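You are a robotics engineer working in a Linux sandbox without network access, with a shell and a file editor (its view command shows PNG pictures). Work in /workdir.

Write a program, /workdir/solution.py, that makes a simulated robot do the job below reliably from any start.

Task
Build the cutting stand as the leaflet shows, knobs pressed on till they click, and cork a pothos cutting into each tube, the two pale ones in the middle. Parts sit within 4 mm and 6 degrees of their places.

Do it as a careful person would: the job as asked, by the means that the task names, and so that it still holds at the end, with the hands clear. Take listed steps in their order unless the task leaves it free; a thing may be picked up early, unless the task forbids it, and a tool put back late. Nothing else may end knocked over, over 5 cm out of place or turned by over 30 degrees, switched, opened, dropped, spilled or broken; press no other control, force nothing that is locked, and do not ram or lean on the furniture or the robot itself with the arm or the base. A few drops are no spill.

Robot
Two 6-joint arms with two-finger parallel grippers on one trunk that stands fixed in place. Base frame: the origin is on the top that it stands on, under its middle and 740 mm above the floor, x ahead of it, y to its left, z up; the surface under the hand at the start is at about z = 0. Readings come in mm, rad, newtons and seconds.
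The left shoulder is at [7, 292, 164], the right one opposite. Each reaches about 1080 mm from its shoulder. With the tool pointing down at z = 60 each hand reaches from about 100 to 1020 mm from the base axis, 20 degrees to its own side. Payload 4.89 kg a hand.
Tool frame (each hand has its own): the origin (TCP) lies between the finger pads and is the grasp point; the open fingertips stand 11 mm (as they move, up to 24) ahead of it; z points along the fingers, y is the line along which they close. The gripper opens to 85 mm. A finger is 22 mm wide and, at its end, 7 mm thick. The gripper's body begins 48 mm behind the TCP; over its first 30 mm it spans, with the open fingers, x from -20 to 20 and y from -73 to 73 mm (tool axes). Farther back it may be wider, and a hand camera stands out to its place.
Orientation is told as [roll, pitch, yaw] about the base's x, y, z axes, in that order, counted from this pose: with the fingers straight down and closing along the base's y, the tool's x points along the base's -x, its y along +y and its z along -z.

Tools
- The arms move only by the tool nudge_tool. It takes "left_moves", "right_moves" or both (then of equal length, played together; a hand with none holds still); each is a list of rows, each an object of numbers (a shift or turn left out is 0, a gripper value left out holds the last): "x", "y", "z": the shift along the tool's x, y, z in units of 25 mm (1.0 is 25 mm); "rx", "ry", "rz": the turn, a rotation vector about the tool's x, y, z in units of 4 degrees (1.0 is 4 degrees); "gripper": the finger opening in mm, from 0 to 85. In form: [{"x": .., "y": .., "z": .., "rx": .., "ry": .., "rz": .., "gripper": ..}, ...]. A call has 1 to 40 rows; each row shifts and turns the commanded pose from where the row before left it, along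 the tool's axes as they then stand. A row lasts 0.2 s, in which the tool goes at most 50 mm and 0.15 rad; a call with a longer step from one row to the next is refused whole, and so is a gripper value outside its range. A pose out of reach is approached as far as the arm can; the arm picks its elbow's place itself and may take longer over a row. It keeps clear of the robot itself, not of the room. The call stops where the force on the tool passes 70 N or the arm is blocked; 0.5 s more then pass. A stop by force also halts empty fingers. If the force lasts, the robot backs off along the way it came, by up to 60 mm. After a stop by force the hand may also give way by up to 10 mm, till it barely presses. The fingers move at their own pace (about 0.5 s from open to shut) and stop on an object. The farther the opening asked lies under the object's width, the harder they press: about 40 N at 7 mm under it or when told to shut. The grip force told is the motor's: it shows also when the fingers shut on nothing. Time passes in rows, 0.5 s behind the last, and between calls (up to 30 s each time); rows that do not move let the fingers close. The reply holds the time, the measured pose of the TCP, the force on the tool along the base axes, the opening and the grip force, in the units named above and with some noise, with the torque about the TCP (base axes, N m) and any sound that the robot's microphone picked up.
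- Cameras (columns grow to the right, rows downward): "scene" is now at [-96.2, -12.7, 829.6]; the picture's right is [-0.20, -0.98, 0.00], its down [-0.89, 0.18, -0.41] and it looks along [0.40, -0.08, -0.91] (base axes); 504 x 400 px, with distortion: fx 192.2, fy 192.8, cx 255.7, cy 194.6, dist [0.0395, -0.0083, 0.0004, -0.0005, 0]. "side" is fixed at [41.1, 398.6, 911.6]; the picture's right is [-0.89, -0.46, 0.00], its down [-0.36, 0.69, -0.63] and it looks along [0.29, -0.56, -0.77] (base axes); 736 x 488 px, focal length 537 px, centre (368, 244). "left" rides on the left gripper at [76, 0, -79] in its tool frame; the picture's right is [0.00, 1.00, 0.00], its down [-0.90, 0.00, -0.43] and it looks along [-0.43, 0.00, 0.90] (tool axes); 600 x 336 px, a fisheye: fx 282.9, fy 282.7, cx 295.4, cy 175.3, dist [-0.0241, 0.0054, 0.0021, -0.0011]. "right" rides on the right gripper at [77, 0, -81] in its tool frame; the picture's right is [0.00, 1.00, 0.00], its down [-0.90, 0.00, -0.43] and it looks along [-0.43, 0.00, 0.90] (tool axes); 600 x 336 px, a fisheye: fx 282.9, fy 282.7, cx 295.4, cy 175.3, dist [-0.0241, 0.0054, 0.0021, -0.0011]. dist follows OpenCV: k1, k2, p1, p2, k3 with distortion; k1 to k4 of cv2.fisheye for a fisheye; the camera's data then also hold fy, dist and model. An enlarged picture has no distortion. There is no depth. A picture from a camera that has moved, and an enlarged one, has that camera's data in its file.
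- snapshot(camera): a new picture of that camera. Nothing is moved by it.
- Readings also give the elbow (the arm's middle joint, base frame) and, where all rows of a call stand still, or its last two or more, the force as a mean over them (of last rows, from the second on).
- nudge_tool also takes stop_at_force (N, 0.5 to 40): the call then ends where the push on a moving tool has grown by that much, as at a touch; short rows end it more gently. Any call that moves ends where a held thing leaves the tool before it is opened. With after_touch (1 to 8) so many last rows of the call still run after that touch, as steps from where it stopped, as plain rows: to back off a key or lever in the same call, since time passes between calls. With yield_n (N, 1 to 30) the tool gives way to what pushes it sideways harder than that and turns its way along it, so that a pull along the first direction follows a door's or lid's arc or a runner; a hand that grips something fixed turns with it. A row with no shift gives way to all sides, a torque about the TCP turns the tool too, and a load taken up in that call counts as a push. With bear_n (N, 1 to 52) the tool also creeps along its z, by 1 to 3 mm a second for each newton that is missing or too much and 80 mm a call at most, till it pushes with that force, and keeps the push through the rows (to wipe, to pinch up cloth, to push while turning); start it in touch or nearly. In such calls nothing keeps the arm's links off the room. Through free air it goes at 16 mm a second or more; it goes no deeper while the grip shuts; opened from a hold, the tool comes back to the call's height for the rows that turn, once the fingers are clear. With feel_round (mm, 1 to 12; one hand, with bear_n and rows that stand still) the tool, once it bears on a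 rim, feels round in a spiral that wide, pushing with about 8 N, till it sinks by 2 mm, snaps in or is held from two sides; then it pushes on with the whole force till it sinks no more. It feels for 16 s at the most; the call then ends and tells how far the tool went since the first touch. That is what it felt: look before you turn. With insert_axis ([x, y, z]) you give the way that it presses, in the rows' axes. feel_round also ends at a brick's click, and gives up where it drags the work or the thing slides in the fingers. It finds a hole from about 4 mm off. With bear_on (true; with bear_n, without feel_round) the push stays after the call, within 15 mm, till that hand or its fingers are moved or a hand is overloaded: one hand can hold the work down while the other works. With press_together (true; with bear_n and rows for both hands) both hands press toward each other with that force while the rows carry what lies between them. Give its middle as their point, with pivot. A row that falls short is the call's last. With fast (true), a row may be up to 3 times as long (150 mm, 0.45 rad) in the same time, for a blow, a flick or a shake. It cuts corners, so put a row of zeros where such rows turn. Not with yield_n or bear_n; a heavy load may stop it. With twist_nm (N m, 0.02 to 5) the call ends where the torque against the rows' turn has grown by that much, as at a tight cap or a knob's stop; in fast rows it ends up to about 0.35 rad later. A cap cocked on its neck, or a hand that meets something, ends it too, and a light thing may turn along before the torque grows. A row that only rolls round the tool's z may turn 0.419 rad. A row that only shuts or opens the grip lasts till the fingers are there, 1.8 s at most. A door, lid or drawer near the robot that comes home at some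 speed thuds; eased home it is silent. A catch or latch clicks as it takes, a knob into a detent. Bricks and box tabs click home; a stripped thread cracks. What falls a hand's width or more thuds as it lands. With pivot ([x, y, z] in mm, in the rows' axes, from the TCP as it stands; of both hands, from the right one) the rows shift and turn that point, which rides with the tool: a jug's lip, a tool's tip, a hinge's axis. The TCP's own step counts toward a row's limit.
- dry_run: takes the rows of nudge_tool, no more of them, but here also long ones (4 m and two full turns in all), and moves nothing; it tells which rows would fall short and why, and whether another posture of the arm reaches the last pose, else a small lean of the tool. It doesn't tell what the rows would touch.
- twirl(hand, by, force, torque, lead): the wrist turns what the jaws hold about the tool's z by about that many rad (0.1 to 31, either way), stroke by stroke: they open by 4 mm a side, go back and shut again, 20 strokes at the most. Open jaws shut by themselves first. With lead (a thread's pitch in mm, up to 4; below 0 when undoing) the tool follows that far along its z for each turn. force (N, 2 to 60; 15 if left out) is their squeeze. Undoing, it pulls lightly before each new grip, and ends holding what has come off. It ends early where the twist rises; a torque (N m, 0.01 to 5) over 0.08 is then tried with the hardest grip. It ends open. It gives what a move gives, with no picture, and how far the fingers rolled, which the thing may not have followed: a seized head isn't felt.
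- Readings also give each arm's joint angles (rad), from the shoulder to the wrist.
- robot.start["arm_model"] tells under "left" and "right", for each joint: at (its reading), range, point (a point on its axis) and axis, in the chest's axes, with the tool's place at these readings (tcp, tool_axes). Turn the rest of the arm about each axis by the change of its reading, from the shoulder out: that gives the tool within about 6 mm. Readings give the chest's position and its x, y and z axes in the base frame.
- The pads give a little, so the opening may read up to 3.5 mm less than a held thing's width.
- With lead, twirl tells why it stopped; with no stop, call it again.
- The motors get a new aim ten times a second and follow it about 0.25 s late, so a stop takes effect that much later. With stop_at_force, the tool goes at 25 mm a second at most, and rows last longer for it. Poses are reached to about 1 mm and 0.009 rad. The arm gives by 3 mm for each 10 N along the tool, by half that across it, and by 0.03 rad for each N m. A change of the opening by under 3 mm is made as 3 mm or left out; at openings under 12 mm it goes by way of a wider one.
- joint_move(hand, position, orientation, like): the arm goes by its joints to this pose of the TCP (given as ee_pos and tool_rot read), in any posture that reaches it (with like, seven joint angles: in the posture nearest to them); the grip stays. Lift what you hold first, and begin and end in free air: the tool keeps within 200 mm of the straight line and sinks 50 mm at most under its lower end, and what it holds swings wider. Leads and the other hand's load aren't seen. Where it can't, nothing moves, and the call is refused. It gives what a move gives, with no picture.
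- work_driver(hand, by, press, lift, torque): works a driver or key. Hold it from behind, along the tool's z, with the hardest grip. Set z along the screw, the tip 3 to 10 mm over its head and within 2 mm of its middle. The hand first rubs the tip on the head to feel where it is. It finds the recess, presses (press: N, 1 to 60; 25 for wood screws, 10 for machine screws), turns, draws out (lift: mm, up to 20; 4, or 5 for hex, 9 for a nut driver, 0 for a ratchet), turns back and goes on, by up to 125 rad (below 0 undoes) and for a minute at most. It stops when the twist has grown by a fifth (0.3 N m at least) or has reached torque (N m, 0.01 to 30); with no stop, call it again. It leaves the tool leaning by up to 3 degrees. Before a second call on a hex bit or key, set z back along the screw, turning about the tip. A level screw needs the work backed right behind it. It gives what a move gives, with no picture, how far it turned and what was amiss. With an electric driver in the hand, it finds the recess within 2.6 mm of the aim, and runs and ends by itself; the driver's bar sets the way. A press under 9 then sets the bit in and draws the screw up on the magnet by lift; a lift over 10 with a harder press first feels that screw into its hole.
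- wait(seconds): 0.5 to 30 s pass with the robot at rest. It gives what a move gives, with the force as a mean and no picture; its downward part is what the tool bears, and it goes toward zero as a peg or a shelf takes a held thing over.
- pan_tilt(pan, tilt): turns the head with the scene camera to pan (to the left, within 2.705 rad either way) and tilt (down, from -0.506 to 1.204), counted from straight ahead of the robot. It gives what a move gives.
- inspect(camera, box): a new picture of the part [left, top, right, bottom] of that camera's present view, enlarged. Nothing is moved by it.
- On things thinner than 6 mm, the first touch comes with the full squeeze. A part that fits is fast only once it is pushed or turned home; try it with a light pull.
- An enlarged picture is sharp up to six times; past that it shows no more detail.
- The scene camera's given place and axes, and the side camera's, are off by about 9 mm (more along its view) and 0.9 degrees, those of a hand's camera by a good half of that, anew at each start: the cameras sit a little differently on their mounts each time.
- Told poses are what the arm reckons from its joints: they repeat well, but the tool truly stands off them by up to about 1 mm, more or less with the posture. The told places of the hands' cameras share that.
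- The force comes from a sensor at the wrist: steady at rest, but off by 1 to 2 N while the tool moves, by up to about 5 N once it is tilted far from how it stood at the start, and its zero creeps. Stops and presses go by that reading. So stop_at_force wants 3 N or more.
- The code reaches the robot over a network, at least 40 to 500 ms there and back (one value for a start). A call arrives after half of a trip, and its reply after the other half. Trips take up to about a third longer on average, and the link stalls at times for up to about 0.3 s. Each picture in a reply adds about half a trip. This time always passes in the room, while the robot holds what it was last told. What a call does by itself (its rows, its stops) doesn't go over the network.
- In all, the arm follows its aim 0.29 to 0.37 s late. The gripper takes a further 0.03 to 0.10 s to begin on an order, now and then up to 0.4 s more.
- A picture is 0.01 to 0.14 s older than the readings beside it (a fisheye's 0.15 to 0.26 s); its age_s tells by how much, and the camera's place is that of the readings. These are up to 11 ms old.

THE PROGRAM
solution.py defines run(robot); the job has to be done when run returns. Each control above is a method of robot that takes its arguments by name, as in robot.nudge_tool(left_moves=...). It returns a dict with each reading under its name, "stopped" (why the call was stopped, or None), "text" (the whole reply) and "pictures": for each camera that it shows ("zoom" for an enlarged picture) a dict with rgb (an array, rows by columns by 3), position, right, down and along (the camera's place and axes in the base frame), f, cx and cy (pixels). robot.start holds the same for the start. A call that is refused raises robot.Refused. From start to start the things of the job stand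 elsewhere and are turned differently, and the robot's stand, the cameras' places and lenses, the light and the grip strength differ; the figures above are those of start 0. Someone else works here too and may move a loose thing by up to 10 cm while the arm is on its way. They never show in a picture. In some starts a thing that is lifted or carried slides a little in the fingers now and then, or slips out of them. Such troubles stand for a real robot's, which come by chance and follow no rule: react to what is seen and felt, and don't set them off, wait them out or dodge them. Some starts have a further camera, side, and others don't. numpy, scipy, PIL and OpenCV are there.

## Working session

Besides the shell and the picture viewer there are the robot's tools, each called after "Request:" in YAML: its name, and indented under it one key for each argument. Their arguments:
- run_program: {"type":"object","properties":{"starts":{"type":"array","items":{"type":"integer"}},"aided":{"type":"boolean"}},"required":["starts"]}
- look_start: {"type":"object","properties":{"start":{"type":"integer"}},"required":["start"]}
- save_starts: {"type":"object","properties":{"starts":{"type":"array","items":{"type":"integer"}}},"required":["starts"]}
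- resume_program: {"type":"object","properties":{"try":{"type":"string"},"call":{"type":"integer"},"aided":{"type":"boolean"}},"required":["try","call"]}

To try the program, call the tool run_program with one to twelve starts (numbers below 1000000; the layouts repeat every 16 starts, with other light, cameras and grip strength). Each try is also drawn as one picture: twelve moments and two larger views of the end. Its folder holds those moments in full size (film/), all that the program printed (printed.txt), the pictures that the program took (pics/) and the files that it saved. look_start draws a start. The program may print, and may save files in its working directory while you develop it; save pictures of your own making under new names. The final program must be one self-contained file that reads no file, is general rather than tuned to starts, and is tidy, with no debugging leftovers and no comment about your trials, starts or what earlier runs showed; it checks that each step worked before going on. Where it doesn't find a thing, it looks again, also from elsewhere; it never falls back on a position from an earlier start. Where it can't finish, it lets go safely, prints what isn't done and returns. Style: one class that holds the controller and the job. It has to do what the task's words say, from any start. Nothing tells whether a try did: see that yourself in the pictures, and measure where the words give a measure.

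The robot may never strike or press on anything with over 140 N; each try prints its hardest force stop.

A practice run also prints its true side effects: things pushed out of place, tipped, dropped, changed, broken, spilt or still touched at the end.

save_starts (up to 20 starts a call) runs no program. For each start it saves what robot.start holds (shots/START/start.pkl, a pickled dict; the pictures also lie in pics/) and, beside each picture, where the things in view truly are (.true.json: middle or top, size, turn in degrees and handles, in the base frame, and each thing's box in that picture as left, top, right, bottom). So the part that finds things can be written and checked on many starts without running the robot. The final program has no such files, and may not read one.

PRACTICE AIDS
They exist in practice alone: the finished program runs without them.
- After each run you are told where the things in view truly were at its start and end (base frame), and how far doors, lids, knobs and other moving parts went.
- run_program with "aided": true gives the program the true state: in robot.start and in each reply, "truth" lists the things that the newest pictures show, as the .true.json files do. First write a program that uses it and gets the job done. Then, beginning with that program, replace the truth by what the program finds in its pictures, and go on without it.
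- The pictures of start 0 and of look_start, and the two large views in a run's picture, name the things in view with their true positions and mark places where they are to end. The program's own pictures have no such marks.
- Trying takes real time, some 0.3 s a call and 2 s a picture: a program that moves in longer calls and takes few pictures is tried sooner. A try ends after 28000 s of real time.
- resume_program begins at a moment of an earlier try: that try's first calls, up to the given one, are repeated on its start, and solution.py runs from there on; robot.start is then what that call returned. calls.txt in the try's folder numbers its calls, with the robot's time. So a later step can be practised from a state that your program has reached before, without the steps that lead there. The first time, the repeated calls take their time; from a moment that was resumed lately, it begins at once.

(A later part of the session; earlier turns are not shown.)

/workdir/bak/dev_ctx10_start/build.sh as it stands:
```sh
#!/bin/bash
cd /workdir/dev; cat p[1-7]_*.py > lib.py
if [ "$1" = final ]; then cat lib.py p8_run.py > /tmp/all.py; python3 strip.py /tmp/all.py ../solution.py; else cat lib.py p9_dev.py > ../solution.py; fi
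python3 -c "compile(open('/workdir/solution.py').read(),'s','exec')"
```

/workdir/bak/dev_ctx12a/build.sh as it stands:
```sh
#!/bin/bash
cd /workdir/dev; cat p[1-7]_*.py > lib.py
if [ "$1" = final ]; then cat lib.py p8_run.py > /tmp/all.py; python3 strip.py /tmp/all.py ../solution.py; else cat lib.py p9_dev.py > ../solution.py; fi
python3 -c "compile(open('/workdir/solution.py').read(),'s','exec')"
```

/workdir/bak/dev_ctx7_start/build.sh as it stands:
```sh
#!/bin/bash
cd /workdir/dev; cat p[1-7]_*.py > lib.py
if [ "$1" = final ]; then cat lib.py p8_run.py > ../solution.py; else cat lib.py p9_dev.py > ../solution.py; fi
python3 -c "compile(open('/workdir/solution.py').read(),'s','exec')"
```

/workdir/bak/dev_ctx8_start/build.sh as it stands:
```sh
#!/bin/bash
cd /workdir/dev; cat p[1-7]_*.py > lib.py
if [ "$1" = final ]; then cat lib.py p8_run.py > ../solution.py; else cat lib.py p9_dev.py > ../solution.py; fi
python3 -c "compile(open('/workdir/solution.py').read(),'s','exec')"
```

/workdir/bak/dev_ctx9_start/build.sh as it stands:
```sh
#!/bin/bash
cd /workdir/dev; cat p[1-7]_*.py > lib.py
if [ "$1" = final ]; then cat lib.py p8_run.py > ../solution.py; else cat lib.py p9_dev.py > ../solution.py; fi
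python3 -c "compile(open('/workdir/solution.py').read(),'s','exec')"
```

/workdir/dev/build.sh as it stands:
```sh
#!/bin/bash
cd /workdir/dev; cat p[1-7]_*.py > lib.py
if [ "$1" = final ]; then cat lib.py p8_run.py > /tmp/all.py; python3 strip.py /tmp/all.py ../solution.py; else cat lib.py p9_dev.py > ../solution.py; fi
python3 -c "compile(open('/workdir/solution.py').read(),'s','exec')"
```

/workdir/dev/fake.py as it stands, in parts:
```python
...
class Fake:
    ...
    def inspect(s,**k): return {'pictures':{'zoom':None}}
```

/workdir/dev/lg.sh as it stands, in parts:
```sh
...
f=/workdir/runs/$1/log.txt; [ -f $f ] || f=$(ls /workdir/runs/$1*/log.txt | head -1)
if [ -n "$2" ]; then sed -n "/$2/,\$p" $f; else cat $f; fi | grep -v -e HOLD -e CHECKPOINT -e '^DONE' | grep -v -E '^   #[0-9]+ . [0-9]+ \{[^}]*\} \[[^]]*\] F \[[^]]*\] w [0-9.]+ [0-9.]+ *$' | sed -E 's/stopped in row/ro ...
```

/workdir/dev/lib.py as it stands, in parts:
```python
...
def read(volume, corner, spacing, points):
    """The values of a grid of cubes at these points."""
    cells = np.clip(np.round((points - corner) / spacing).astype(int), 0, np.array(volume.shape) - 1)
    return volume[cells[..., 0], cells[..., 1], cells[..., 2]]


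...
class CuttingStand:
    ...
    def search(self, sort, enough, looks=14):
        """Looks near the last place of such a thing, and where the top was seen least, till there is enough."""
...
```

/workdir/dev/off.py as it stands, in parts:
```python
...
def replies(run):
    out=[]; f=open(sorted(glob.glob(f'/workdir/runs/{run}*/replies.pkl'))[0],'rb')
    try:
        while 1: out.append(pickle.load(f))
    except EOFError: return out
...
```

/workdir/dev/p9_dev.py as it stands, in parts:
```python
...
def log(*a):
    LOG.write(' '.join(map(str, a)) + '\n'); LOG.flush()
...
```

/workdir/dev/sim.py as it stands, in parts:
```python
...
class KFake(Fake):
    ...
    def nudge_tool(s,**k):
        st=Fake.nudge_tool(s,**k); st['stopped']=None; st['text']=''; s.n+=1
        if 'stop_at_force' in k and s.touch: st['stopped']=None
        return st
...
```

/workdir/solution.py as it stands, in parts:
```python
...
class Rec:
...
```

View /workdir/v/a.png

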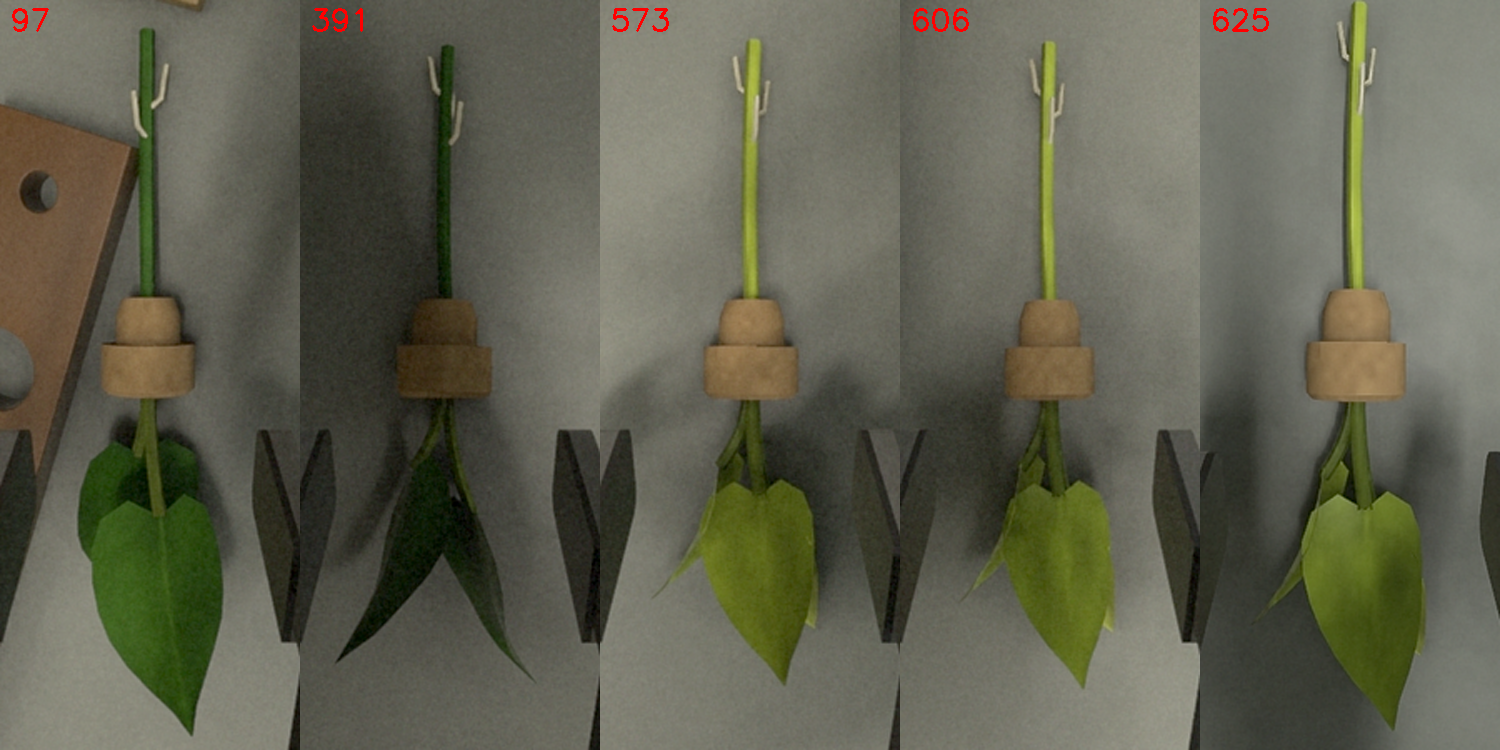

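```bash
cd /workdir; cat > /tmp/b.py <<'E'
import glob,pickle,numpy as np,sys
rows=[]
for d in sorted(glob.glob('/workdir/runs/0[34]*/replies.pkl')):
    f=open(d,'rb'); R=[]
    try:
        while 1:
            n,name,k,r=pickle.load(f)
            if name=='nudge_tool':
                h='left' if 'left_moves' in k else 'right'
                R.append((n,h,k[h+'_moves'][0].get('gripper'),r[h+'_grip_width'],r[h+'_finger_force'],r['stopped'] or '',len(k[h+'_moves']),r[h+'_ee_pos'],r[h+'_tool_rot'],r[h+'_wrist_force'],r['time_s']))
    except EOFError: pass
    for i,e in enumerate(R):
        if e[2] is not None and 23<e[2]<24.5 and e[6]==1 and R[i-1][2] and 26<R[i-1][2]<28:
            j=i
            while j+1<len(R) and R[j+1][1]==e[1] and (R[j+1][2] is None): j+=1
            seq=R[i:j+1]
            rows.append(dict(run=d.split('/')[-2],n=e[0],hand=e[1],cmd=e[2],p2=R[i-2][3],pw=R[i-1][3],pf=R[i-1][4],w=e[3],f=e[4],L='left the' in e[5],anyL=any('left the' in q[5] for q in seq[:2]),
              laterL=any('left the' in q[5] for q in seq[2:]),fw=np.median([q[3] for q in seq[1:4]] or [0]),ff=np.mean([q[4] for q in seq[1:5]] or [0]),z=e[7][2],dF=np.subtract(e[9],R[i-1][9]),dt=e[10]-R[i-1][10]))
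pickle.dump(rows,open('/tmp/grips.pkl','wb'))
print(len(rows))
import collections
for key in ('pw','pf','hand','cmd'):
    G=collections.defaultdict(list)
    for r in rows: G[r[key] if key in('hand','cmd') else round(r[key]*3)/3].append(r)
    print(key)
    for k in sorted(G): print('  ',k if isinstance(k,str) else round(k,1),len(G[k]),'L',round(np.mean([r['anyL'] for r in G[k]]),2),'ff',round(np.mean([r['ff'] for r in G[k]]),2))
for L in (0,1):
    S=[r for r in rows if r['anyL']==L and r['ff']>0.2]
    print(L,len(S),'ff',np.percentile([r['ff'] for r in S],[5,25,50,75,95]).round(2),'fw',np.percentile([r['fw'] for r in S],[5,25,50,75,95]),'w at reply',np.percentile([r['w'] for r in S],[5,25,50,75,95]))
G=collections.defaultdict(list)
for r in rows: G[r['run']].append(r)
print({k:f"{sum(r['anyL'] for r in v)}/{len(v)}" for k,v in G.items()})
E
python /tmp/b.py
```

```text
236
pw
   26.3 8 L 0.38 ff 1.91
   26.7 42 L 0.33 ff 1.94
   27.0 29 L 0.59 ff 2.15
   27.3 157 L 0.12 ff 1.97
pf
   0.0 198 L 0.2 ff 1.97
   0.3 31 L 0.39 ff 2.06
   0.7 7 L 0.29 ff 2.19
hand
   left 86 L 0.19 ff 1.96
   right 150 L 0.25 ff 2.0
cmd
   23.5 236 L 0.22 ff 1.99
0 182 ff [1.5  1.82 2.04 2.3  2.73] fw [23.6 23.9 24.  24.  24.5] w at reply [23.6   23.9   24.    24.375 24.5  ]
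1 53 ff [0.97 1.33 1.72 2.08 2.67] fw [23.5  23.9  24.   24.3  24.54] w at reply [23.5 24.  24.5 24.9 25.3]
{'030_start5': '0/1', '031_start0': '1/5', '031_start1': '1/1', '031_start2': '1/7', '032_start0': '0/6', '032_start1': '2/3', '032_start15': '1/8', '033_start1': '2/4', '033_start3': '0/5', '033_start8': '0/5', '034_start12': '3/6', '034_start20': '0/5', '034_start29': '0/7', '034_start30': '1/7', '035_start29': '0/1', '036_start29': '0/3', '037_start18': '3/5', '037_start21': '1/4', '037_start25': '4/4', '037_start46': '3/7', '038_start22': '0/6', '038_start23': '1/2', '038_start26': '2/7', '038_start27': '0/6', '040_start32': '0/6', '040_start33': '0/9', '040_start35': '0/4', '040_start36': '0/4', '042_start39': '2/2', '042_start40': '3/5', '042_start44': '5/6', '042_start45': '1/6', '044_start103': '1/2', '046_start51': '0/5', '046_start53': '2/5', '046_start55': '1/6', '046_start57': '0/4', '047_start41': '0/4', '047_start42': '1/7', '047_start43': '0/7', '047_start48': '0/6', '049_start65': '1/4', '049_start66': '0/6', '049_start68': '5/7', '049_start70': '0/2', '049_start76': '2/6', '049_start79': '3/8'}
```

```bash
cd /workdir; cat > /tmp/c.py <<'E'
import glob,pickle,numpy as np,collections,re
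rows=pickle.load(open('/tmp/grips.pkl','rb'))
G=collections.defaultdict(list)
for r in rows: G[r['run']].append(r)
out=[]
for k,v in G.items():
    if len(v)<4: continue
    t=open(f'/workdir/runs/{k}/log.txt').read()
    hard=[float(b) for a,b in re.findall(r' w ([0-9.]+) ([0-9.]+)',t) if float(b)>30 and float(a)>30]
    out.append((np.mean([r['anyL'] for r in v]),k,np.median(hard) if hard else 0,np.mean([r['pw'] for r in v]),np.mean([r['ff'] for r in v]),np.mean([r['dt'] for r in v]),sorted({r['pw'] for r in v})))
for o in sorted(out): print('%.2f %s hard %.0f pw %.2f ff %.2f dt %.2f'%o[:6],o[6])
E
python /tmp/c.py
```

```text
0.00 032_start0 hard 39 pw 27.10 ff 2.17 dt 1.22 [26.7, 27.3]
0.00 033_start3 hard 58 pw 27.06 ff 2.16 dt 1.90 [26.7, 27.3]
0.00 033_start8 hard 38 pw 27.26 ff 2.45 dt 1.30 [26.9, 27.3, 27.5]
0.00 034_start20 hard 32 pw 27.20 ff 1.93 dt 1.38 [27.2]
0.00 034_start29 hard 34 pw 27.09 ff 1.93 dt 1.50 [26.8, 27.2]
0.00 038_start22 hard 35 pw 27.13 ff 2.27 dt 1.62 [26.8, 27.3]
0.00 038_start27 hard 39 pw 27.30 ff 2.22 dt 1.40 [27.3]
0.00 040_start32 hard 35 pw 27.30 ff 1.96 dt 1.65 [27.3]
0.00 040_start33 hard 31 pw 27.09 ff 2.03 dt 1.67 [26.7, 27.2]
0.00 040_start35 hard 33 pw 27.30 ff 2.00 dt 1.75 [27.3]
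0.00 040_start36 hard 58 pw 27.30 ff 1.84 dt 1.30 [27.0, 27.4]
0.00 046_start51 hard 43 pw 27.20 ff 1.92 dt 1.52 [27.2]
0.00 046_start57 hard 58 pw 26.90 ff 1.84 dt 1.28 [26.8, 27.2]
0.00 047_start41 hard 58 pw 27.20 ff 1.82 dt 1.35 [26.9, 27.3]
0.00 047_start43 hard 58 pw 26.96 ff 1.84 dt 1.31 [26.7, 27.3]
0.00 047_start48 hard 58 pw 27.13 ff 2.18 dt 1.62 [26.8, 27.2]
0.00 049_start66 hard 41 pw 27.13 ff 2.10 dt 1.48 [26.8, 27.2]
0.12 032_start15 hard 72 pw 27.24 ff 1.94 dt 1.54 [26.8, 27.3]
0.14 031_start2 hard 58 pw 27.13 ff 2.06 dt 1.21 [26.5, 26.9, 27.3]
0.14 034_start30 hard 40 pw 27.04 ff 2.04 dt 1.20 [26.7, 27.3]
0.14 047_start42 hard 35 pw 27.24 ff 2.22 dt 1.69 [26.9, 27.3]
0.17 042_start45 hard 34 pw 27.27 ff 1.96 dt 1.68 [27.0, 27.4]
0.17 046_start55 hard 39 pw 27.12 ff 2.26 dt 1.38 [26.7, 27.2]
0.20 031_start0 hard 40 pw 27.30 ff 1.66 dt 1.26 [27.3]
0.25 037_start21 hard 31 pw 26.92 ff 2.52 dt 1.18 [26.4, 26.7, 27.3]
0.25 049_start65 hard 36 pw 27.05 ff 1.69 dt 1.60 [26.9, 27.1]
0.29 038_start26 hard 31 pw 26.97 ff 2.09 dt 1.64 [26.8, 27.2]
0.33 049_start76 hard 43 pw 27.20 ff 1.77 dt 1.30 [26.7, 27.3]
0.38 049_start79 hard 44 pw 26.90 ff 1.56 dt 1.50 [26.4, 26.8, 27.2]
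0.40 046_start53 hard 34 pw 27.22 ff 1.98 dt 1.58 [26.9, 27.3]
0.43 037_start46 hard 32 pw 26.64 ff 2.10 dt 1.50 [26.2, 26.9, 27.2]
0.50 033_start1 hard 32 pw 26.85 ff 2.30 dt 1.50 [26.4, 26.9, 27.2]
0.50 034_start12 hard 37 pw 27.30 ff 1.77 dt 1.87 [27.3]
0.60 037_start18 hard 58 pw 26.96 ff 1.78 dt 1.70 [26.8, 27.2]
0.60 042_start40 hard 31 pw 26.80 ff 1.83 dt 1.78 [26.2, 26.9, 27.2, 27.5]
0.71 049_start68 hard 34 pw 27.11 ff 1.53 dt 1.53 [26.9, 27.2]
0.83 042_start44 hard 31 pw 26.98 ff 2.09 dt 1.58 [26.5, 26.9, 27.2]
1.00 037_start25 hard 32 pw 26.95 ff 1.75 dt 1.82 [26.8, 27.1]
```

```bash
cd /workdir; cat > dev/script.py <<'E'
R = Rec(robot, 61)
def g(w=None, n=1):
    rows = [{'x': 0.0} for _ in range(n)]
    if w is not None: rows[0]['gripper'] = float(w)
    r = R.nudge_tool(right_moves=rows)
    return '%.1f/%.1f%s' % (r['right_grip_width'], r['right_finger_force'], 'L' if r['stopped'] else '')
def shot(tag):
    g(49); g(None, 2)
    p = R.inspect(camera='right', box=[250, 190, 340, 280])['pictures']['zoom']['rgb']
    cv2.imwrite(f'cork_{tag}.png', p[..., ::-1])
shot(0)
for i, prof in enumerate([(32, 29, 26), (31.5, 28.5, 25.5), (31, 28, 25), (30.5, 27.5, 24.5), (32.5, 29, 24.5), (30.2, 27.2, 24.1), (33, 30, 26.8, 23.5)]):
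    for k in range(7):
        g(40)
        log('P', prof, *[g(w) for w in prof][-2:], g(None, 2), g(None, 2))
    shot(i + 1)
E
dev/build.sh; grep -n "^ZOOM" solution.py
```

```text
355:ZOOM = [130, 0, 460, 330]
```

Request:
resume_program:
  try: "049_start79"
  call: 61
  aided: true

```text
start 79: the program ran to its end; ended at 556 s after 325 calls; force stops 0; side effects: cs cutting1 broken; picture: runs/054_start79/film.png
truly, at the start (base frame, mm): stand plinth middle [352.0, -82.0, 14.0], turned -89.0 degrees; wooden upright middle [475.0, 66.0, 9.0], turned 94.0 degrees; wooden upright middle [443.0, -175.0, 9.0], turned -90.0 degrees; tube rail middle [229.0, -70.0, 8.0], turned -89.0 degrees; glass tube middle [271.0, 194.0, 79.0], turned 92.0 degrees; glass tube middle [326.0, 196.0, 79.0], turned 92.0 degrees; glass tube middle [382.0, 198.0, 79.0], turned 92.0 degrees; glass tube middle [438.0, 200.0, 79.0], turned 92.0 degrees; dark pothos cutting middle [267.0, -374.0, 14.0], turned -80.0 degrees; pale pothos cutting middle [81.0, -196.0, 19.0], turned -53.0 degrees; pale pothos cutting middle [486.0, -278.0, 19.0], turned 163.0 degrees; dark pothos cutting middle [183.0, -191.0, 14.0], turned 33.0 degrees; brass knob middle [202.0, 209.0, 12.0], turned -133.0 degrees; brass knob middle [86.0, -4.0, 12.0], turned 174.0 degrees; cutting stand leaflet middle [628.0, -60.0, 133.0], turned -90.0 degrees; tube holder middle [354.0, 197.0, 21.0], turned -88.0 degrees
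truly, at the end (base frame, mm): stand plinth middle [352.0, -82.0, 14.0], turned -89.0 degrees; wooden upright middle [475.0, 66.0, 9.0], turned 94.0 degrees; wooden upright middle [443.0, -175.0, 9.0], turned -90.0 degrees; tube rail middle [229.0, -70.0, 8.0], turned -89.0 degrees; glass tube middle [271.0, 194.0, 79.0], turned 92.0 degrees; glass tube middle [326.0, 196.0, 79.0], turned 92.0 degrees; glass tube middle [382.0, 198.0, 79.0], turned 92.0 degrees; glass tube middle [438.0, 200.0, 79.0], turned 92.0 degrees; dark pothos cutting middle [267.0, -374.0, 14.0], turned -80.0 degrees; pale pothos cutting middle [80.0, -193.0, 18.0], turned 68.0 degrees; pale pothos cutting middle [486.0, -278.0, 19.0], turned 163.0 degrees; dark pothos cutting middle [183.0, -191.0, 14.0], turned 33.0 degrees; brass knob middle [202.0, 209.0, 12.0], turned -133.0 degrees; brass knob middle [86.0, -4.0, 12.0], turned 174.0 degrees; cutting holder middle [354.0, -320.0, 51.0], turned -90.0 degrees
```

```bash
cd /workdir; grep "^P" runs/054_start79/log.txt; python - <<'E'
import cv2,numpy as np
ims=[cv2.resize(cv2.imread(f'/workdir/runs/054_start79/cork_{i}.png'),(340,340)) for i in range(8)]
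im=np.vstack([np.hstack(ims[:4]),np.hstack(ims[4:])]); cv2.imwrite('/workdir/v/a.png',(255*(im/255.)**0.7).astype('u1'))
E
```

```text
P (32, 29, 26) 29.3/0.1 26.4/0.6 26.4/0.4 26.4/0.1
P (32, 29, 26) 29.3/0.1 26.4/0.9 26.4/0.7 26.4/0.1
P (32, 29, 26) 29.3/0.2 26.8/0.5 26.4/0.1 26.4/0.3
P (32, 29, 26) 29.6/0.0 26.8/0.3 26.8/0.6 26.8/0.3
P (32, 29, 26) 29.6/0.0 26.8/0.8 26.8/0.0 26.8/0.3
P (32, 29, 26) 28.9/0.0 26.0/0.6 26.0/0.7 26.0/0.4
P (32, 29, 26) 28.9/0.1 26.0/0.6 26.0/0.4 26.0/0.1
P (31.5, 28.5, 25.5) 28.9/0.0 26.0/0.6 26.0/0.1 26.0/0.3
P (31.5, 28.5, 25.5) 27.9/0.1 25.6/1.3 25.6/1.5 25.6/1.3
P (31.5, 28.5, 25.5) 28.3/0.1 25.6/1.3 25.6/0.7 25.6/1.2
P (31.5, 28.5, 25.5) 28.3/0.1 26.0/0.8 26.0/0.9 26.0/0.7
P (31.5, 28.5, 25.5) 28.9/0.1 26.0/1.0 26.0/0.7 26.0/0.1
P (31.5, 28.5, 25.5) 28.9/0.1 26.0/0.3 26.0/0.0 26.0/0.3
P (31.5, 28.5, 25.5) 28.9/0.0 26.0/1.2 26.0/0.1 26.0/0.5
P (31, 28, 25) 27.9/0.0 25.3/0.9L 25.3/0.7 25.3/0.1
P (31, 28, 25) 28.3/0.0 25.6/0.2 25.6/0.6 25.6/0.4
P (31, 28, 25) 28.3/0.1 24.9/0.0L 24.9/0.4 24.9/0.5
P (31, 28, 25) 27.6/0.1 24.9/0.2 24.9/1.1 24.9/0.7
P (31, 28, 25) 27.9/0.0 25.3/0.1 25.3/0.0 25.3/0.5
P (31, 28, 25) 27.9/0.0 25.3/0.4 25.3/0.3 25.3/0.5
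P (31, 28, 25) 27.9/0.0 25.3/0.4 25.3/0.3 25.3/0.6
P (30.5, 27.5, 24.5) 27.2/0.0 24.3/0.7 24.3/0.8 24.3/0.7
P (30.5, 27.5, 24.5) 27.2/0.0 24.9/0.6 24.9/0.4 24.9/0.3
P (30.5, 27.5, 24.5) 27.6/0.1 24.9/0.5 24.9/0.9 24.9/0.9
P (30.5, 27.5, 24.5) 27.6/0.1 24.9/0.3 24.9/0.6 24.9/0.4
P (30.5, 27.5, 24.5) 27.6/0.0 24.9/0.2 24.9/1.1 24.9/0.9
P (30.5, 27.5, 24.5) 27.9/0.1 25.3/0.6 24.9/0.0 24.9/0.2
P (30.5, 27.5, 24.5) 27.9/0.0 25.3/0.1 25.3/0.3 25.3/0.2
P (32.5, 29, 24.5) 29.3/0.0 24.3/0.9 24.3/0.9 24.3/0.5
P (32.5, 29, 24.5) 29.3/0.0 24.3/1.1 24.3/0.6 24.3/0.5
P (32.5, 29, 24.5) 29.3/0.0 24.9/0.5 24.9/0.7 24.9/0.4
P (32.5, 29, 24.5) 29.6/0.1 24.9/0.0 24.9/0.1 24.9/0.3
P (32.5, 29, 24.5) 28.9/0.1 24.9/0.8 24.9/0.5 24.9/0.3
P (32.5, 29, 24.5) 28.9/0.1 25.3/0.6 24.9/0.4 24.9/0.2
P (32.5, 29, 24.5) 28.9/0.0 25.3/0.1 25.3/0.1 25.3/0.5
P (30.2, 27.2, 24.1) 26.8/0.1 24.3/0.6 24.3/1.0 24.3/1.0
P (30.2, 27.2, 24.1) 27.2/0.0 24.3/0.4 24.3/1.1 24.3/0.7
P (30.2, 27.2, 24.1) 27.2/0.0 24.9/0.3 24.9/0.6 24.9/1.0
P (30.2, 27.2, 24.1) 27.6/0.1 24.9/0.8 24.9/0.3 24.9/0.5
P (30.2, 27.2, 24.1) 27.6/0.1 24.9/0.5 24.9/0.5 24.9/0.3
P (30.2, 27.2, 24.1) 27.6/0.1 23.9/0.7 23.9/0.8 23.9/0.4
P (30.2, 27.2, 24.1) 26.8/0.0 24.3/1.1 24.3/0.7 24.3/0.9
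P (33, 30, 26.8, 23.5) 27.2/0.0 23.6/1.1 23.6/1.0 23.6/1.3
P (33, 30, 26.8, 23.5) 26.4/0.0 23.6/0.3L 23.6/1.0 23.6/0.6
P (33, 30, 26.8, 23.5) 26.4/0.1 23.9/0.4 23.9/0.4 23.9/0.5
P (33, 30, 26.8, 23.5) 26.8/0.1 23.9/0.5 23.9/0.4 23.9/0.3
P (33, 30, 26.8, 23.5) 26.8/0.1 23.9/0.5 23.9/0.7 23.9/0.4
P (33, 30, 26.8, 23.5) 26.8/0.0 23.9/0.5 23.9/0.5 23.9/0.7
P (33, 30, 26.8, 23.5) 27.2/0.2 23.6/0.8 23.6/1.1 23.6/0.7
```

View /workdir/v/a.png

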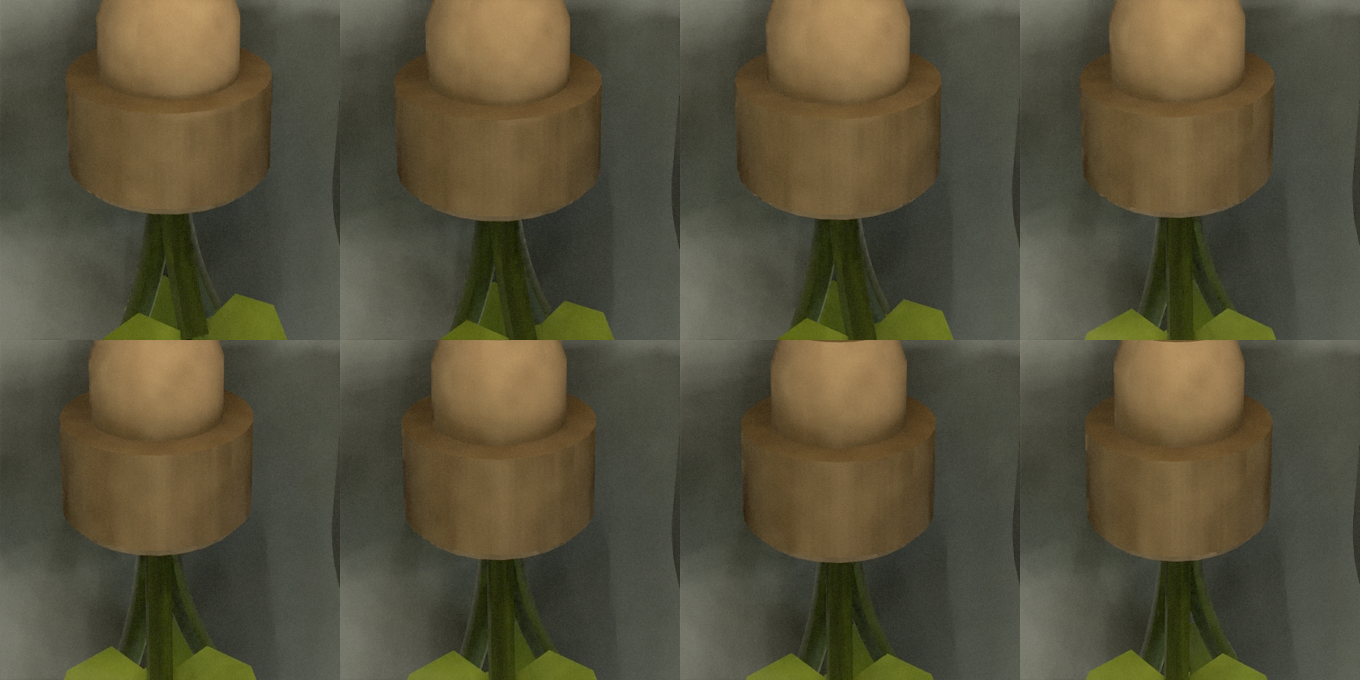

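```bash
cd /workdir
cat > dev/script.py <<'E'
R = Rec(robot, 334)
def g(w=None, n=1):
    rows = [{'x': 0.0} for _ in range(n)]
    if w is not None: rows[0]['gripper'] = float(w)
    r = R.nudge_tool(right_moves=rows)
    return '%.1f/%.1f%s' % (r['right_grip_width'], r['right_finger_force'], 'L' if r['stopped'] else '')
def shot(tag):
    g(49); g(None, 2)
    p = R.inspect(camera='right', box=[250, 190, 340, 280])['pictures']['zoom']['rgb']
    cv2.imwrite(f'cork_{tag}.png', p[..., ::-1])
shot(0)
for i, prof in enumerate([(30.5, 27.4, 24.3)] * 3):
    for k in range(20):
        g(40)
        log('P', prof, *[g(w) for w in prof][-2:], g(None, 2))
    shot(i + 1)
E
dev/build.sh
```

```text
(no output)
```

Request:
resume_program:
  try: "054_start79"
  call: 334
  aided: true

```text
start 79: the program ran to its end; ended at 859 s after 312 calls; force stops 0; side effects: none; picture: runs/055_start79/film.png
truly, at the start (base frame, mm): stand plinth middle [352.0, -82.0, 14.0], turned -89.0 degrees; wooden upright middle [475.0, 66.0, 9.0], turned 94.0 degrees; wooden upright middle [443.0, -175.0, 9.0], turned -90.0 degrees; tube rail middle [229.0, -70.0, 8.0], turned -89.0 degrees; glass tube middle [271.0, 194.0, 79.0], turned 92.0 degrees; glass tube middle [326.0, 196.0, 79.0], turned 92.0 degrees; glass tube middle [382.0, 198.0, 79.0], turned 92.0 degrees; glass tube middle [438.0, 200.0, 79.0], turned 92.0 degrees; dark pothos cutting middle [267.0, -374.0, 14.0], turned -80.0 degrees; pale pothos cutting middle [81.0, -196.0, 19.0], turned -53.0 degrees; pale pothos cutting middle [486.0, -278.0, 19.0], turned 163.0 degrees; dark pothos cutting middle [183.0, -191.0, 14.0], turned 33.0 degrees; brass knob middle [202.0, 209.0, 12.0],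 turned -133.0 degrees; brass knob middle [86.0, -4.0, 12.0], turned 174.0 degrees; cutting stand leaflet middle [628.0, -60.0, 133.0], turned -90.0 degrees; tube holder middle [354.0, 197.0, 21.0], turned -88.0 degrees
truly, at the end (base frame, mm): stand plinth middle [352.0, -82.0, 14.0], turned -89.0 degrees; wooden upright middle [475.0, 66.0, 9.0], turned 94.0 degrees; wooden upright middle [443.0, -175.0, 9.0], turned -90.0 degrees; tube rail middle [229.0, -70.0, 8.0], turned -89.0 degrees; glass tube middle [271.0, 194.0, 79.0], turned 92.0 degrees; glass tube middle [326.0, 196.0, 79.0], turned 92.0 degrees; glass tube middle [382.0, 198.0, 79.0], turned 92.0 degrees; glass tube middle [438.0, 200.0, 79.0], turned 92.0 degrees; dark pothos cutting middle [267.0, -374.0, 14.0], turned -80.0 degrees; pale pothos cutting middle [79.0, -193.0, 19.0], turned 64.0 degrees; pale pothos cutting middle [486.0, -278.0, 19.0], turned 163.0 degrees; dark pothos cutting middle [183.0, -191.0, 14.0], turned 33.0 degrees; brass knob middle [202.0, 209.0, 12.0], turned -133.0 degrees; brass knob middle [86.0, -4.0, 12.0], turned 174.0 degrees; cutting holder middle [354.0, -320.0, 51.0], turned -90.0 degrees
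```

```bash
cd /workdir; grep "^P" runs/055_start79/log.txt | cut -d')' -f2 | paste - - - -; cat > /tmp/cw.py <<'E'
import cv2,numpy as np,sys,glob
for f in sorted(glob.glob(f'/workdir/runs/{sys.argv[1]}*/cork_*.png')):
    im=cv2.GaussianBlur(cv2.imread(f).astype('f4'),(0,0),1.5); H=im.shape[0]
    c=(im[...,2]-im[...,0])/(im.sum(2)+20); m=(c>0.16)&(im[...,2]>im[...,1]*1.12)
    w=m.sum(1); print(f[-6:-4],H,np.sort(w)[-30:].mean().round(1),end='; ')
print()
E
python /tmp/cw.py 054; python /tmp/cw.py 055
```

```text
 27.2/0.1 24.3/0.8 24.3/0.8	 27.2/0.1 24.9/0.8 24.9/0.7	 27.6/0.0 24.9/0.4 24.9/0.3	 27.6/0.0 24.9/0.5 24.9/0.8
 27.6/0.0 24.9/0.0 24.9/0.2	 27.9/0.0 25.3/0.7 25.3/0.4	 26.8/0.1 24.3/0.8 24.3/0.9	 27.2/0.0 24.3/1.0 24.3/1.1
 27.2/0.1 24.9/0.5 24.9/0.3	 27.6/0.0 24.9/0.5 24.9/1.0	 27.6/0.1 24.9/0.6 24.9/0.5	 27.6/0.0 24.9/0.8 24.9/0.5
 27.9/0.0 25.3/0.5 24.9/0.3	 26.8/0.0 24.3/0.5 24.3/0.8	 27.2/0.1 24.3/0.7 24.3/0.6	 27.2/0.1 24.9/0.3 24.3/0.4
 27.6/0.0 24.9/1.2 24.9/0.2	 27.6/0.0 24.9/0.5 24.9/0.3	 27.6/0.1 24.9/0.2 24.9/0.3	 27.9/0.1 25.3/1.1 24.9/0.1
 27.9/0.1 24.3/0.5 24.3/0.8	 27.2/0.1 24.3/0.8 24.3/0.7	 27.2/0.1 24.9/0.4 24.9/0.9	 27.6/0.0 24.9/0.2 24.9/0.1
 27.6/0.1 24.9/1.1 24.9/0.0	 27.6/0.1 24.9/0.2 24.9/0.5	 27.9/0.1 25.3/0.0 24.9/0.0	 27.9/0.0 24.3/0.9 24.3/0.6
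 27.2/0.0 24.3/0.3 24.3/0.7	 27.2/0.0 22.8/2.2 23.2/3.0	 27.6/0.1 24.9/0.6 24.9/0.1	 27.6/0.0 24.9/0.0 24.9/0.5
 27.9/0.0 25.3/0.3 25.3/0.0	 26.8/0.1 24.3/0.2 24.3/0.4	 27.2/0.1 24.3/1.0 24.3/0.6	 27.2/0.0 24.9/0.6 24.9/0.8
 27.6/0.1 24.9/0.4 24.9/0.9	 27.6/0.0 24.9/0.8 24.9/0.5	 27.6/0.1 24.9/0.3 24.9/0.5	 27.9/0.0 25.3/0.2 24.9/0.5
 26.8/0.1 24.3/1.5 24.3/0.2	 27.2/0.1 24.3/0.4 24.3/0.5	 27.2/0.1 24.3/0.7 24.3/0.5	 27.6/0.1 24.9/0.3 24.9/0.3
 27.6/0.1 24.9/0.7 24.9/0.8	 27.6/0.1 24.9/0.5 24.9/0.6	 27.9/0.0 24.3/1.1 24.3/1.0	 27.2/0.0 24.3/0.9 24.3/0.8
 27.2/0.0 24.3/1.0 24.3/0.8	 27.6/0.1 24.9/0.7 24.9/0.5	 27.6/0.1 24.9/0.3 24.9/0.6	 27.6/0.1 24.9/0.1 24.9/0.6
 27.9/0.0 24.9/0.5 24.9/0.4	 27.9/0.1 24.3/0.8 24.3/0.4	 27.2/0.1 24.3/1.3 24.3/0.9	 27.2/0.0 24.3/0.6 24.3/0.8
 27.6/0.0 24.9/0.5 24.9/0.8	 27.6/0.1 24.9/0.8 24.9/0.2	 27.6/0.1 24.9/0.5 24.9/0.5	 27.9/0.0 24.9/0.6 24.9/0.5
_0 600 364.2; _1 600 366.6; _2 600 364.6; _3 600 343.8; _4 600 341.6; _5 600 343.0; _6 600 344.5; _7 600 330.9; 
_0 600 344.4; _1 600 343.6; _2 600 341.6; _3 600 340.2; 
```

```bash
cd /workdir; cat > /tmp/d.py <<'E'
import glob,pickle,numpy as np,collections,re
rows=pickle.load(open('/tmp/grips.pkl','rb'))
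out=[]
for r in rows:
    if int(r['run'][:3])<37: continue
    L=open(f"/workdir/runs/{r['run']}/log.txt").read().split('\n')
    i=[k for k,l in enumerate(L) if l.startswith(f"   #{r['n']} ")]
    if not i: continue
    tilt=[re.search(r'tilt (\d+)',l).group(1) for l in L[:i[0]] if 'reach cutting' in l][-1]
    for l in L[i[0]:]:
        if 'see hold' in l:
            v=re.search(r'\[([^\]]*)\]',l).group(1).split(); out.append((r['ff'],abs(float(v[4])),r['run'],r['n'],tilt,round(r['z']))); break
        if 'SLIP' in l or 'FORGET' in l or 'grasp failed' in l: out.append((r['ff'],99,r['run'],r['n'],tilt,round(r['z']))); break
        if 'set down' in l or 'reach' in l: break
out.sort()
print(len(out))
for lo,hi in((0,.3),(.3,1.2),(1.2,1.5),(1.5,1.8),(1.8,2.2),(2.2,9)):
    S=[o for o in out if lo<=o[0]<hi]; print(lo,hi,len(S),[round(o[1]) for o in S])
E
python /tmp/d.py; cat > /tmp/e.py <<'E'
import glob,pickle,numpy as np
E=[]
for d in sorted(glob.glob('/workdir/runs/04[679]*/replies.pkl')):
    f=open(d,'rb'); e=[]
    try:
        while 1:
            n,name,k,r=pickle.load(f)
            if name=='nudge_tool':
                for h in('left','right'):
                    if r[h+'_grip_width']>48: e.append(r[h+'_finger_force'])
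    except EOFError: pass
    E+=e
E=np.array(E); print(len(E),[(t,int((E>t).sum())) for t in(.05,.15,.25,.35,.45,.55,1)])
E
python /tmp/e.py
```

```text
107
0 0.3 1 [99]
0.3 1.2 7 [2, 25, 2, 10, 1, 99, 1]
1.2 1.5 12 [0, 0, 14, 0, 0, 0, 0, 0, 0, 0, 2, 4]
1.5 1.8 19 [0, 0, 1, 12, 0, 0, 0, 0, 0, 1, 0, 0, 1, 1, 0, 0, 0, 1, 0]
1.8 2.2 44 [0, 0, 1, 0, 1, 2, 2, 0, 1, 0, 0, 0, 1, 0, 0, 1, 1, 0, 0, 4, 0, 1, 0, 0, 0, 1, 0, 1, 0, 0, 0, 1, 0, 0, 0, 0, 1, 1, 1, 0, 0, 15, 0, 0]
2.2 9 24 [2, 6, 7, 0, 0, 0, 0, 0, 1, 1, 1, 0, 0, 0, 0, 0, 0, 0, 1, 0, 0, 0, 1, 0]
6933 [(0.05, 3614), (0.15, 399), (0.25, 11), (0.35, 0), (0.45, 0), (0.55, 0), (1, 0)]
```

```bash
cd /workdir; for d in runs/03[1-9]* runs/04*; do [ -f $d/log.txt ] || continue; if grep -q "^SHOVE\|^RAKE" $d/log.txt; then s=${d##*start}; echo "== ${d#runs/} L$((s%16))"; grep -E "^SHOVE|^RAKE|^ASIDE cut|examine cutting|set down cutting|grasp failed|SLIP" $d/log.txt | sed -E 's/\|yaw [-0-9.]+//g; s/ +/ /g; s/cutting /c/g' | awk '{a[NR]=$0} END{for(i=1;i<=NR;i++) if(a[i]~/^SHOVE|^RAKE/){ if(!(p[i-2]))print a[i-2]; print "   ",a[i-1],"->",a[i]; print a[i+1]; p[i+1]=1}}' | cut -c1-110 | head -12; fi; done 2>/dev/null | head -150
```

```text
== 031_start0 L0
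 examine c13 (457.6 -279.0 25.4|z -0.33 -0.94 0.06) 0.84 [0.4 0.4]
    ASIDE c13 True -> RAKE c13 -1.13
 examine c13 (444.3 -261.9 27.2|z -0.21 -0.97 0.11) 0.48 [4.2 7.3]
 examine c15 (194.2 -365.7 89.7|z 0.03 0.01 1.00) 0.89 [0.5 0.8]
    ASIDE c15 False -> RAKE c15 None
ASIDE c15 False
RAKE c15 None
    ASIDE c15 False -> RAKE c15 None
ASIDE c15 False
RAKE c15 None
    ASIDE c15 False -> RAKE c15 None
ASIDE c15 False
== 031_start1 L1
 examine c13 (296.9 -259.8 15.5|z 0.98 -0.15 0.14) 0.93 [1. 0.8]
    ASIDE c13 False -> RAKE c13 None
ASIDE c13 False
RAKE c13 None
    ASIDE c13 False -> RAKE c13 None
ASIDE c13 False
RAKE c13 None
    ASIDE c13 False -> RAKE c13 None
ASIDE c13 False
RAKE c13 None
    ASIDE c13 False -> RAKE c13 None
 examine c15 (570.0 -304.1 13.3|z -0.67 0.73 0.12) 0.95 [0.2 0.1]
== 032_start0 L0
 examine c14 (194.4 -365.1 90.6|z 0.03 0.03 1.00) 0.75 [0.5 0.8]
    ASIDE c14 None -> SHOVE 0 None None
RAKE c14 -0.82 [ 12. -69. 0.] [-20. -33. 26.]
ASIDE c14 None
    SHOVE 0 None None -> RAKE c14 -0.82 [ 12. -69. 0.] [-20. -33. 26.]
 examine c14 (261.0 -430.3 16.5|z 0.65 -0.76 0.06) 0.91 [ 95. 163.4]
== 032_start1 L1
 examine c13 (297.3 -259.7 14.1|z 0.98 -0.16 0.14) 0.94 [0.4 0.4]
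    ASIDE c13 None -> SHOVE 3 -1.22 [ 18. -30. 0.]
 examine c13 (297.2 -259.7 14.2|z 0.98 -0.16 0.13) 0.96 [0.1 0.2]
    ASIDE c13 None -> SHOVE 3 -1.23 [ 18. -30. 0.]
 examine c13 (296.8 -259.0 14.3|z 0.98 -0.15 0.13) 0.96 [0.9 0.5]
    ASIDE c13 None -> SHOVE 7 -0.88 [ 57. -32. 0.]
 examine c13 (297.0 -258.7 14.5|z 0.98 -0.15 0.13) 0.95 [0.4 0.1]
    ASIDE c13 None -> SHOVE 7 -0.9 [ 57. -32. 0.]
 examine c13 (296.6 -258.8 14.1|z 0.98 -0.15 0.13) 0.95 [0.6 0.1]
    ASIDE c13 None -> RAKE c13 -1.67 [-25. 65. 0.] [ 1. 33. 27.]
 examine c13 (293.2 -255.1 14.7|z 0.97 -0.19 0.14) 0.91 [3.7 2.6]
    ASIDE c13 None -> RAKE c13 -0.97 [-22. 66. 0.] [ 1. 33. 27.]
== 032_start15 L15
 examine c12 (490.7 -280.9 22.0|z -0.31 -0.95 0.10) 0.9 [0.8 0.5]
    ASIDE c12 None -> RAKE c12 -1.17 [-51. 17. 0.] [ -0. -22. -45.]
 examine c12 (470.4 -274.6 20.2|z 0.02 -0.99 0.15) 0.85 [10.3 6.1]
 examine c13 (260.7 -374.7 13.8|z 0.99 0.02 0.14) 0.9 [0.7 0.3]
    ASIDE c13 None -> SHOVE 4 2.31 [140. 0. 0.]
 examine c13 (261.2 -375.2 13.8|z 0.99 0.01 0.14) 0.9 [0.7 0.1]
    ASIDE c13 None -> SHOVE 4 2.4 [140. 1. 0.]
 examine c13 (261.5 -375.1 13.5|z 0.99 0.01 0.14) 0.9 [0.4 0.3]
    ASIDE c13 None -> SHOVE 4 2.34 [140. 1. 0.]
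 examine c13 (261.4 -374.9 13.8|z 0.99 0.01 0.14) 0.9 [0.3 0.3]
    ASIDE c13 None -> SHOVE 5 2.35 [140. 3. 0.]
 examine c13 (261.5 -374.9 14.0|z 0.99 0.01 0.14) 0.9 [0.2 0.1]
== 033_start1 L1
 examine c13 (297.0 -259.6 14.2|z 0.98 -0.16 0.13) 0.94 [0.3 0.1]
    ASIDE c13 None -> SHOVE 3 -1.22 [ 18. -30. 0.]
 examine c13 (295.9 -261.7 13.7|z 0.98 -0.17 0.13) 0.89 [2.4 0.7]
    ASIDE c13 -1.29 -> SHOVE 0 None None
 set down c13 (120.0 -110.0 17.0|z 0.00 0.99 0.12)
 examine c12 (214.6 -398.4 13.4|z -0.56 0.83 0.08) 0.9 [27.8 83.5]
    ASIDE c12 None -> SHOVE 26 3.39 [32. 56. 0.]
 examine c12 (213.2 -399.6 13.8|z -0.53 0.85 0.08) 0.92 [1.9 1.9]
 examine c12 (213.7 -399.8 14.0|z -0.53 0.85 0.08) 0.93 [0.7 0.1]
     examine c13 (126.1 -109.7 13.7|z 0.05 0.99 0.10) 0.88 [7. 2.9] -> SHOVE 3 2.64 [-50. -25. -0.]

== 033_start12 L12

     examine c15 (344.8 -396.7 67.0|z -0.13 0.68 0.73) 0.84 [0.7 0.3] -> RAKE tube 27 None None None
RAKE tube 27 None None None
 examine c15 (344.8 -396.7 67.0|z -0.13 0.68 0.73) 0.84 [0.7 0.3]
    RAKE tube 27 None None None -> RAKE tube 27 None None None
RAKE tube 27 None None None
RAKE tube 27 None None None
    RAKE tube 27 None None None -> RAKE tube 27 None None None
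RAKE tube 27 None None None
    RAKE tube 27 None None None -> RAKE tube 27 None None None
RAKE tube 27 None None None
    RAKE tube 27 None None None -> RAKE tube 27 None None None
== 033_start3 L3
 examine c13 (118.7 -238.8 13.4|z -0.96 -0.23 0.13) 0.9 [1.2 0.4]
    ASIDE c13 None -> RAKE c13 1.06 [28. 96. 0.] [ 1. -33. 27.]
 examine c13 (121.3 -221.9 12.4|z -0.95 -0.29 0.13) 0.92 [1.6 7. ]
    ASIDE c13 None -> RAKE c13 1.77 [23. 97. 0.] [ 1. -33. 27.]
 examine c13 (138.4 -130.5 13.2|z -0.86 -0.50 0.13) 0.89 [11. 72.5]
== 033_start8 L8
 examine c15 (180.0 -199.6 18.2|z -0.95 -0.32 0.00) 0.88 [0.6 0.8]
    ASIDE c15 None -> RAKE c15 -1.74 [ 14. -43. 0.] [-6. 38. 75.]
 examine c15 (184.2 -214.3 18.3|z -0.84 -0.55 0.01) 0.88 [7.6 3. ]
    ASIDE c15 -0.52 -> SHOVE 0 None None
RAKE c15 0.61 [-53. 27. 0.] [ 1. -45. -48.]
ASIDE c15 -0.52
    SHOVE 0 None None -> RAKE c15 0.61 [-53. 27. 0.] [ 1. -45. -48.]
 examine c15 (172.8 -203.8 19.2|z -0.74 -0.67 0.01) 0.78 [8.3 4. ]
 examine c12 (523.6 -217.5 14.5|z -0.10 0.99 0.12) 0.9 [0.8 0.2]
    ASIDE c12 None -> SHOVE 0 None None
RAKE c12 -1.24 [-17. 24. 0.] [ 6. 11. -64.]
ASIDE c12 None
== 034_start12 L12
 examine c14 (540.8 -329.9 12.8|z 0.03 0.99 0.11) 0.88 [0.8 0.3]
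    ASIDE c14 None -> SHOVE 22 3.34 [-65. -0. 0.]
 examine c13 (424.1 -258.4 65.7|z -0.08 0.70 -0.71) 0.82 [1.5 0.9]
 examine c14 (541.1 -329.9 13.7|z 0.03 0.99 0.11) 0.88 [0.9 0.1]
    ASIDE c14 None -> SHOVE 22 3.35 [-65. -0. 0.]
 examine c14 (541.1 -329.8 13.1|z 0.03 0.99 0.11) 0.87 [0.6 0.2]
 examine c14 (480.4 -137.8 15.5|z 0.02 0.99 0.11) 0.92 [2.7 1.2]
     examine c13 (210.3 -80.5 13.8|z 0.00 0.99 0.14) 0.92 [3.3 1. ] -> SHOVE 3 3.0 [64. 1. -0.]

== 034_start29 L13
 examine c15 (304.7 -217.3 13.7|z 0.39 -0.92 0.11) 0.89 [0.4 0.8]
    ASIDE c15 None -> SHOVE 0 None None
RAKE c15 2.3 [-50. -21. 0.] [ 1. -22. -45.]
ASIDE c15 None
    SHOVE 0 None None -> RAKE c15 2.3 [-50. -21. 0.] [ 1. -22. -45.]
 examine c15 (276.7 -228.2 13.3|z 0.71 -0.69 0.12) 0.9 [3.7 2.6]
== 034_start30 L14
 examine c12 (275.7 -310.0 14.3|z -0.99 -0.05 0.13) 0.92 [0.7 0.6]
    ASIDE c12 None -> SHOVE 0 None None
RAKE c12 2.83 [-42. -81. 0.] [ -4. 25. -37.]
ASIDE c12 None
    SHOVE 0 None None -> RAKE c12 2.83 [-42. -81. 0.] [ -4. 25. -37.]
 examine c14 (174.5 -272.1 13.3|z 0.98 -0.15 0.12) 0.93 [0.8 0.1]
== 037_start46 L14
 examine c12 (276.1 -309.6 12.5|z -0.99 -0.05 0.13) 0.94 [1.3 0.3]
    ASIDE c12 None -> SHOVE 0 None None
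RAKE c12 2.81 [-42. -81. 0.] [ -4. 25. -37.]
ASIDE c12 None
    SHOVE 0 None None -> RAKE c12 2.81 [-42. -81. 0.] [ -4. 25. -37.]
 examine c14 (174.3 -271.4 13.6|z 0.98 -0.16 0.11) 0.95 [0.4 0.3]
== 038_start23 L7
 grasp failed
     grasp failed -> RAKE knob 22 -2.02 [-79. -45. 0.] [29. 18. 12.]

== 040_start32 L0
 examine c14 (193.2 -363.3 90.0|z 0.02 0.02 1.00) 0.77 [0.7 0.3]
    ASIDE c14 None -> SHOVE 0 None None
RAKE c14 -1.12 [ 64. -54. 0.] [ -1. -52. 71.]
ASIDE c14 None
    SHOVE 0 None None -> RAKE c14 -1.12 [ 64. -54. 0.] [ -1. -52. 71.]
 examine c14 (246.1 -431.9 13.0|z 0.81 -0.58 0.08) 0.93 [ 86.4 167.1]
== 040_start33 L1
 examine c13 (297.2 -259.5 14.3|z 0.98 -0.16 0.13) 0.91 [0.5 0.1]
    ASIDE c13 None -> SHOVE 3 -1.17 [ 18. -30. 0.]
 examine c13 (297.0 -261.1 14.3|z 0.98 -0.17 0.13) 0.89 [1.7 0.4]
    ASIDE c13 None -> SHOVE 0 None None
```

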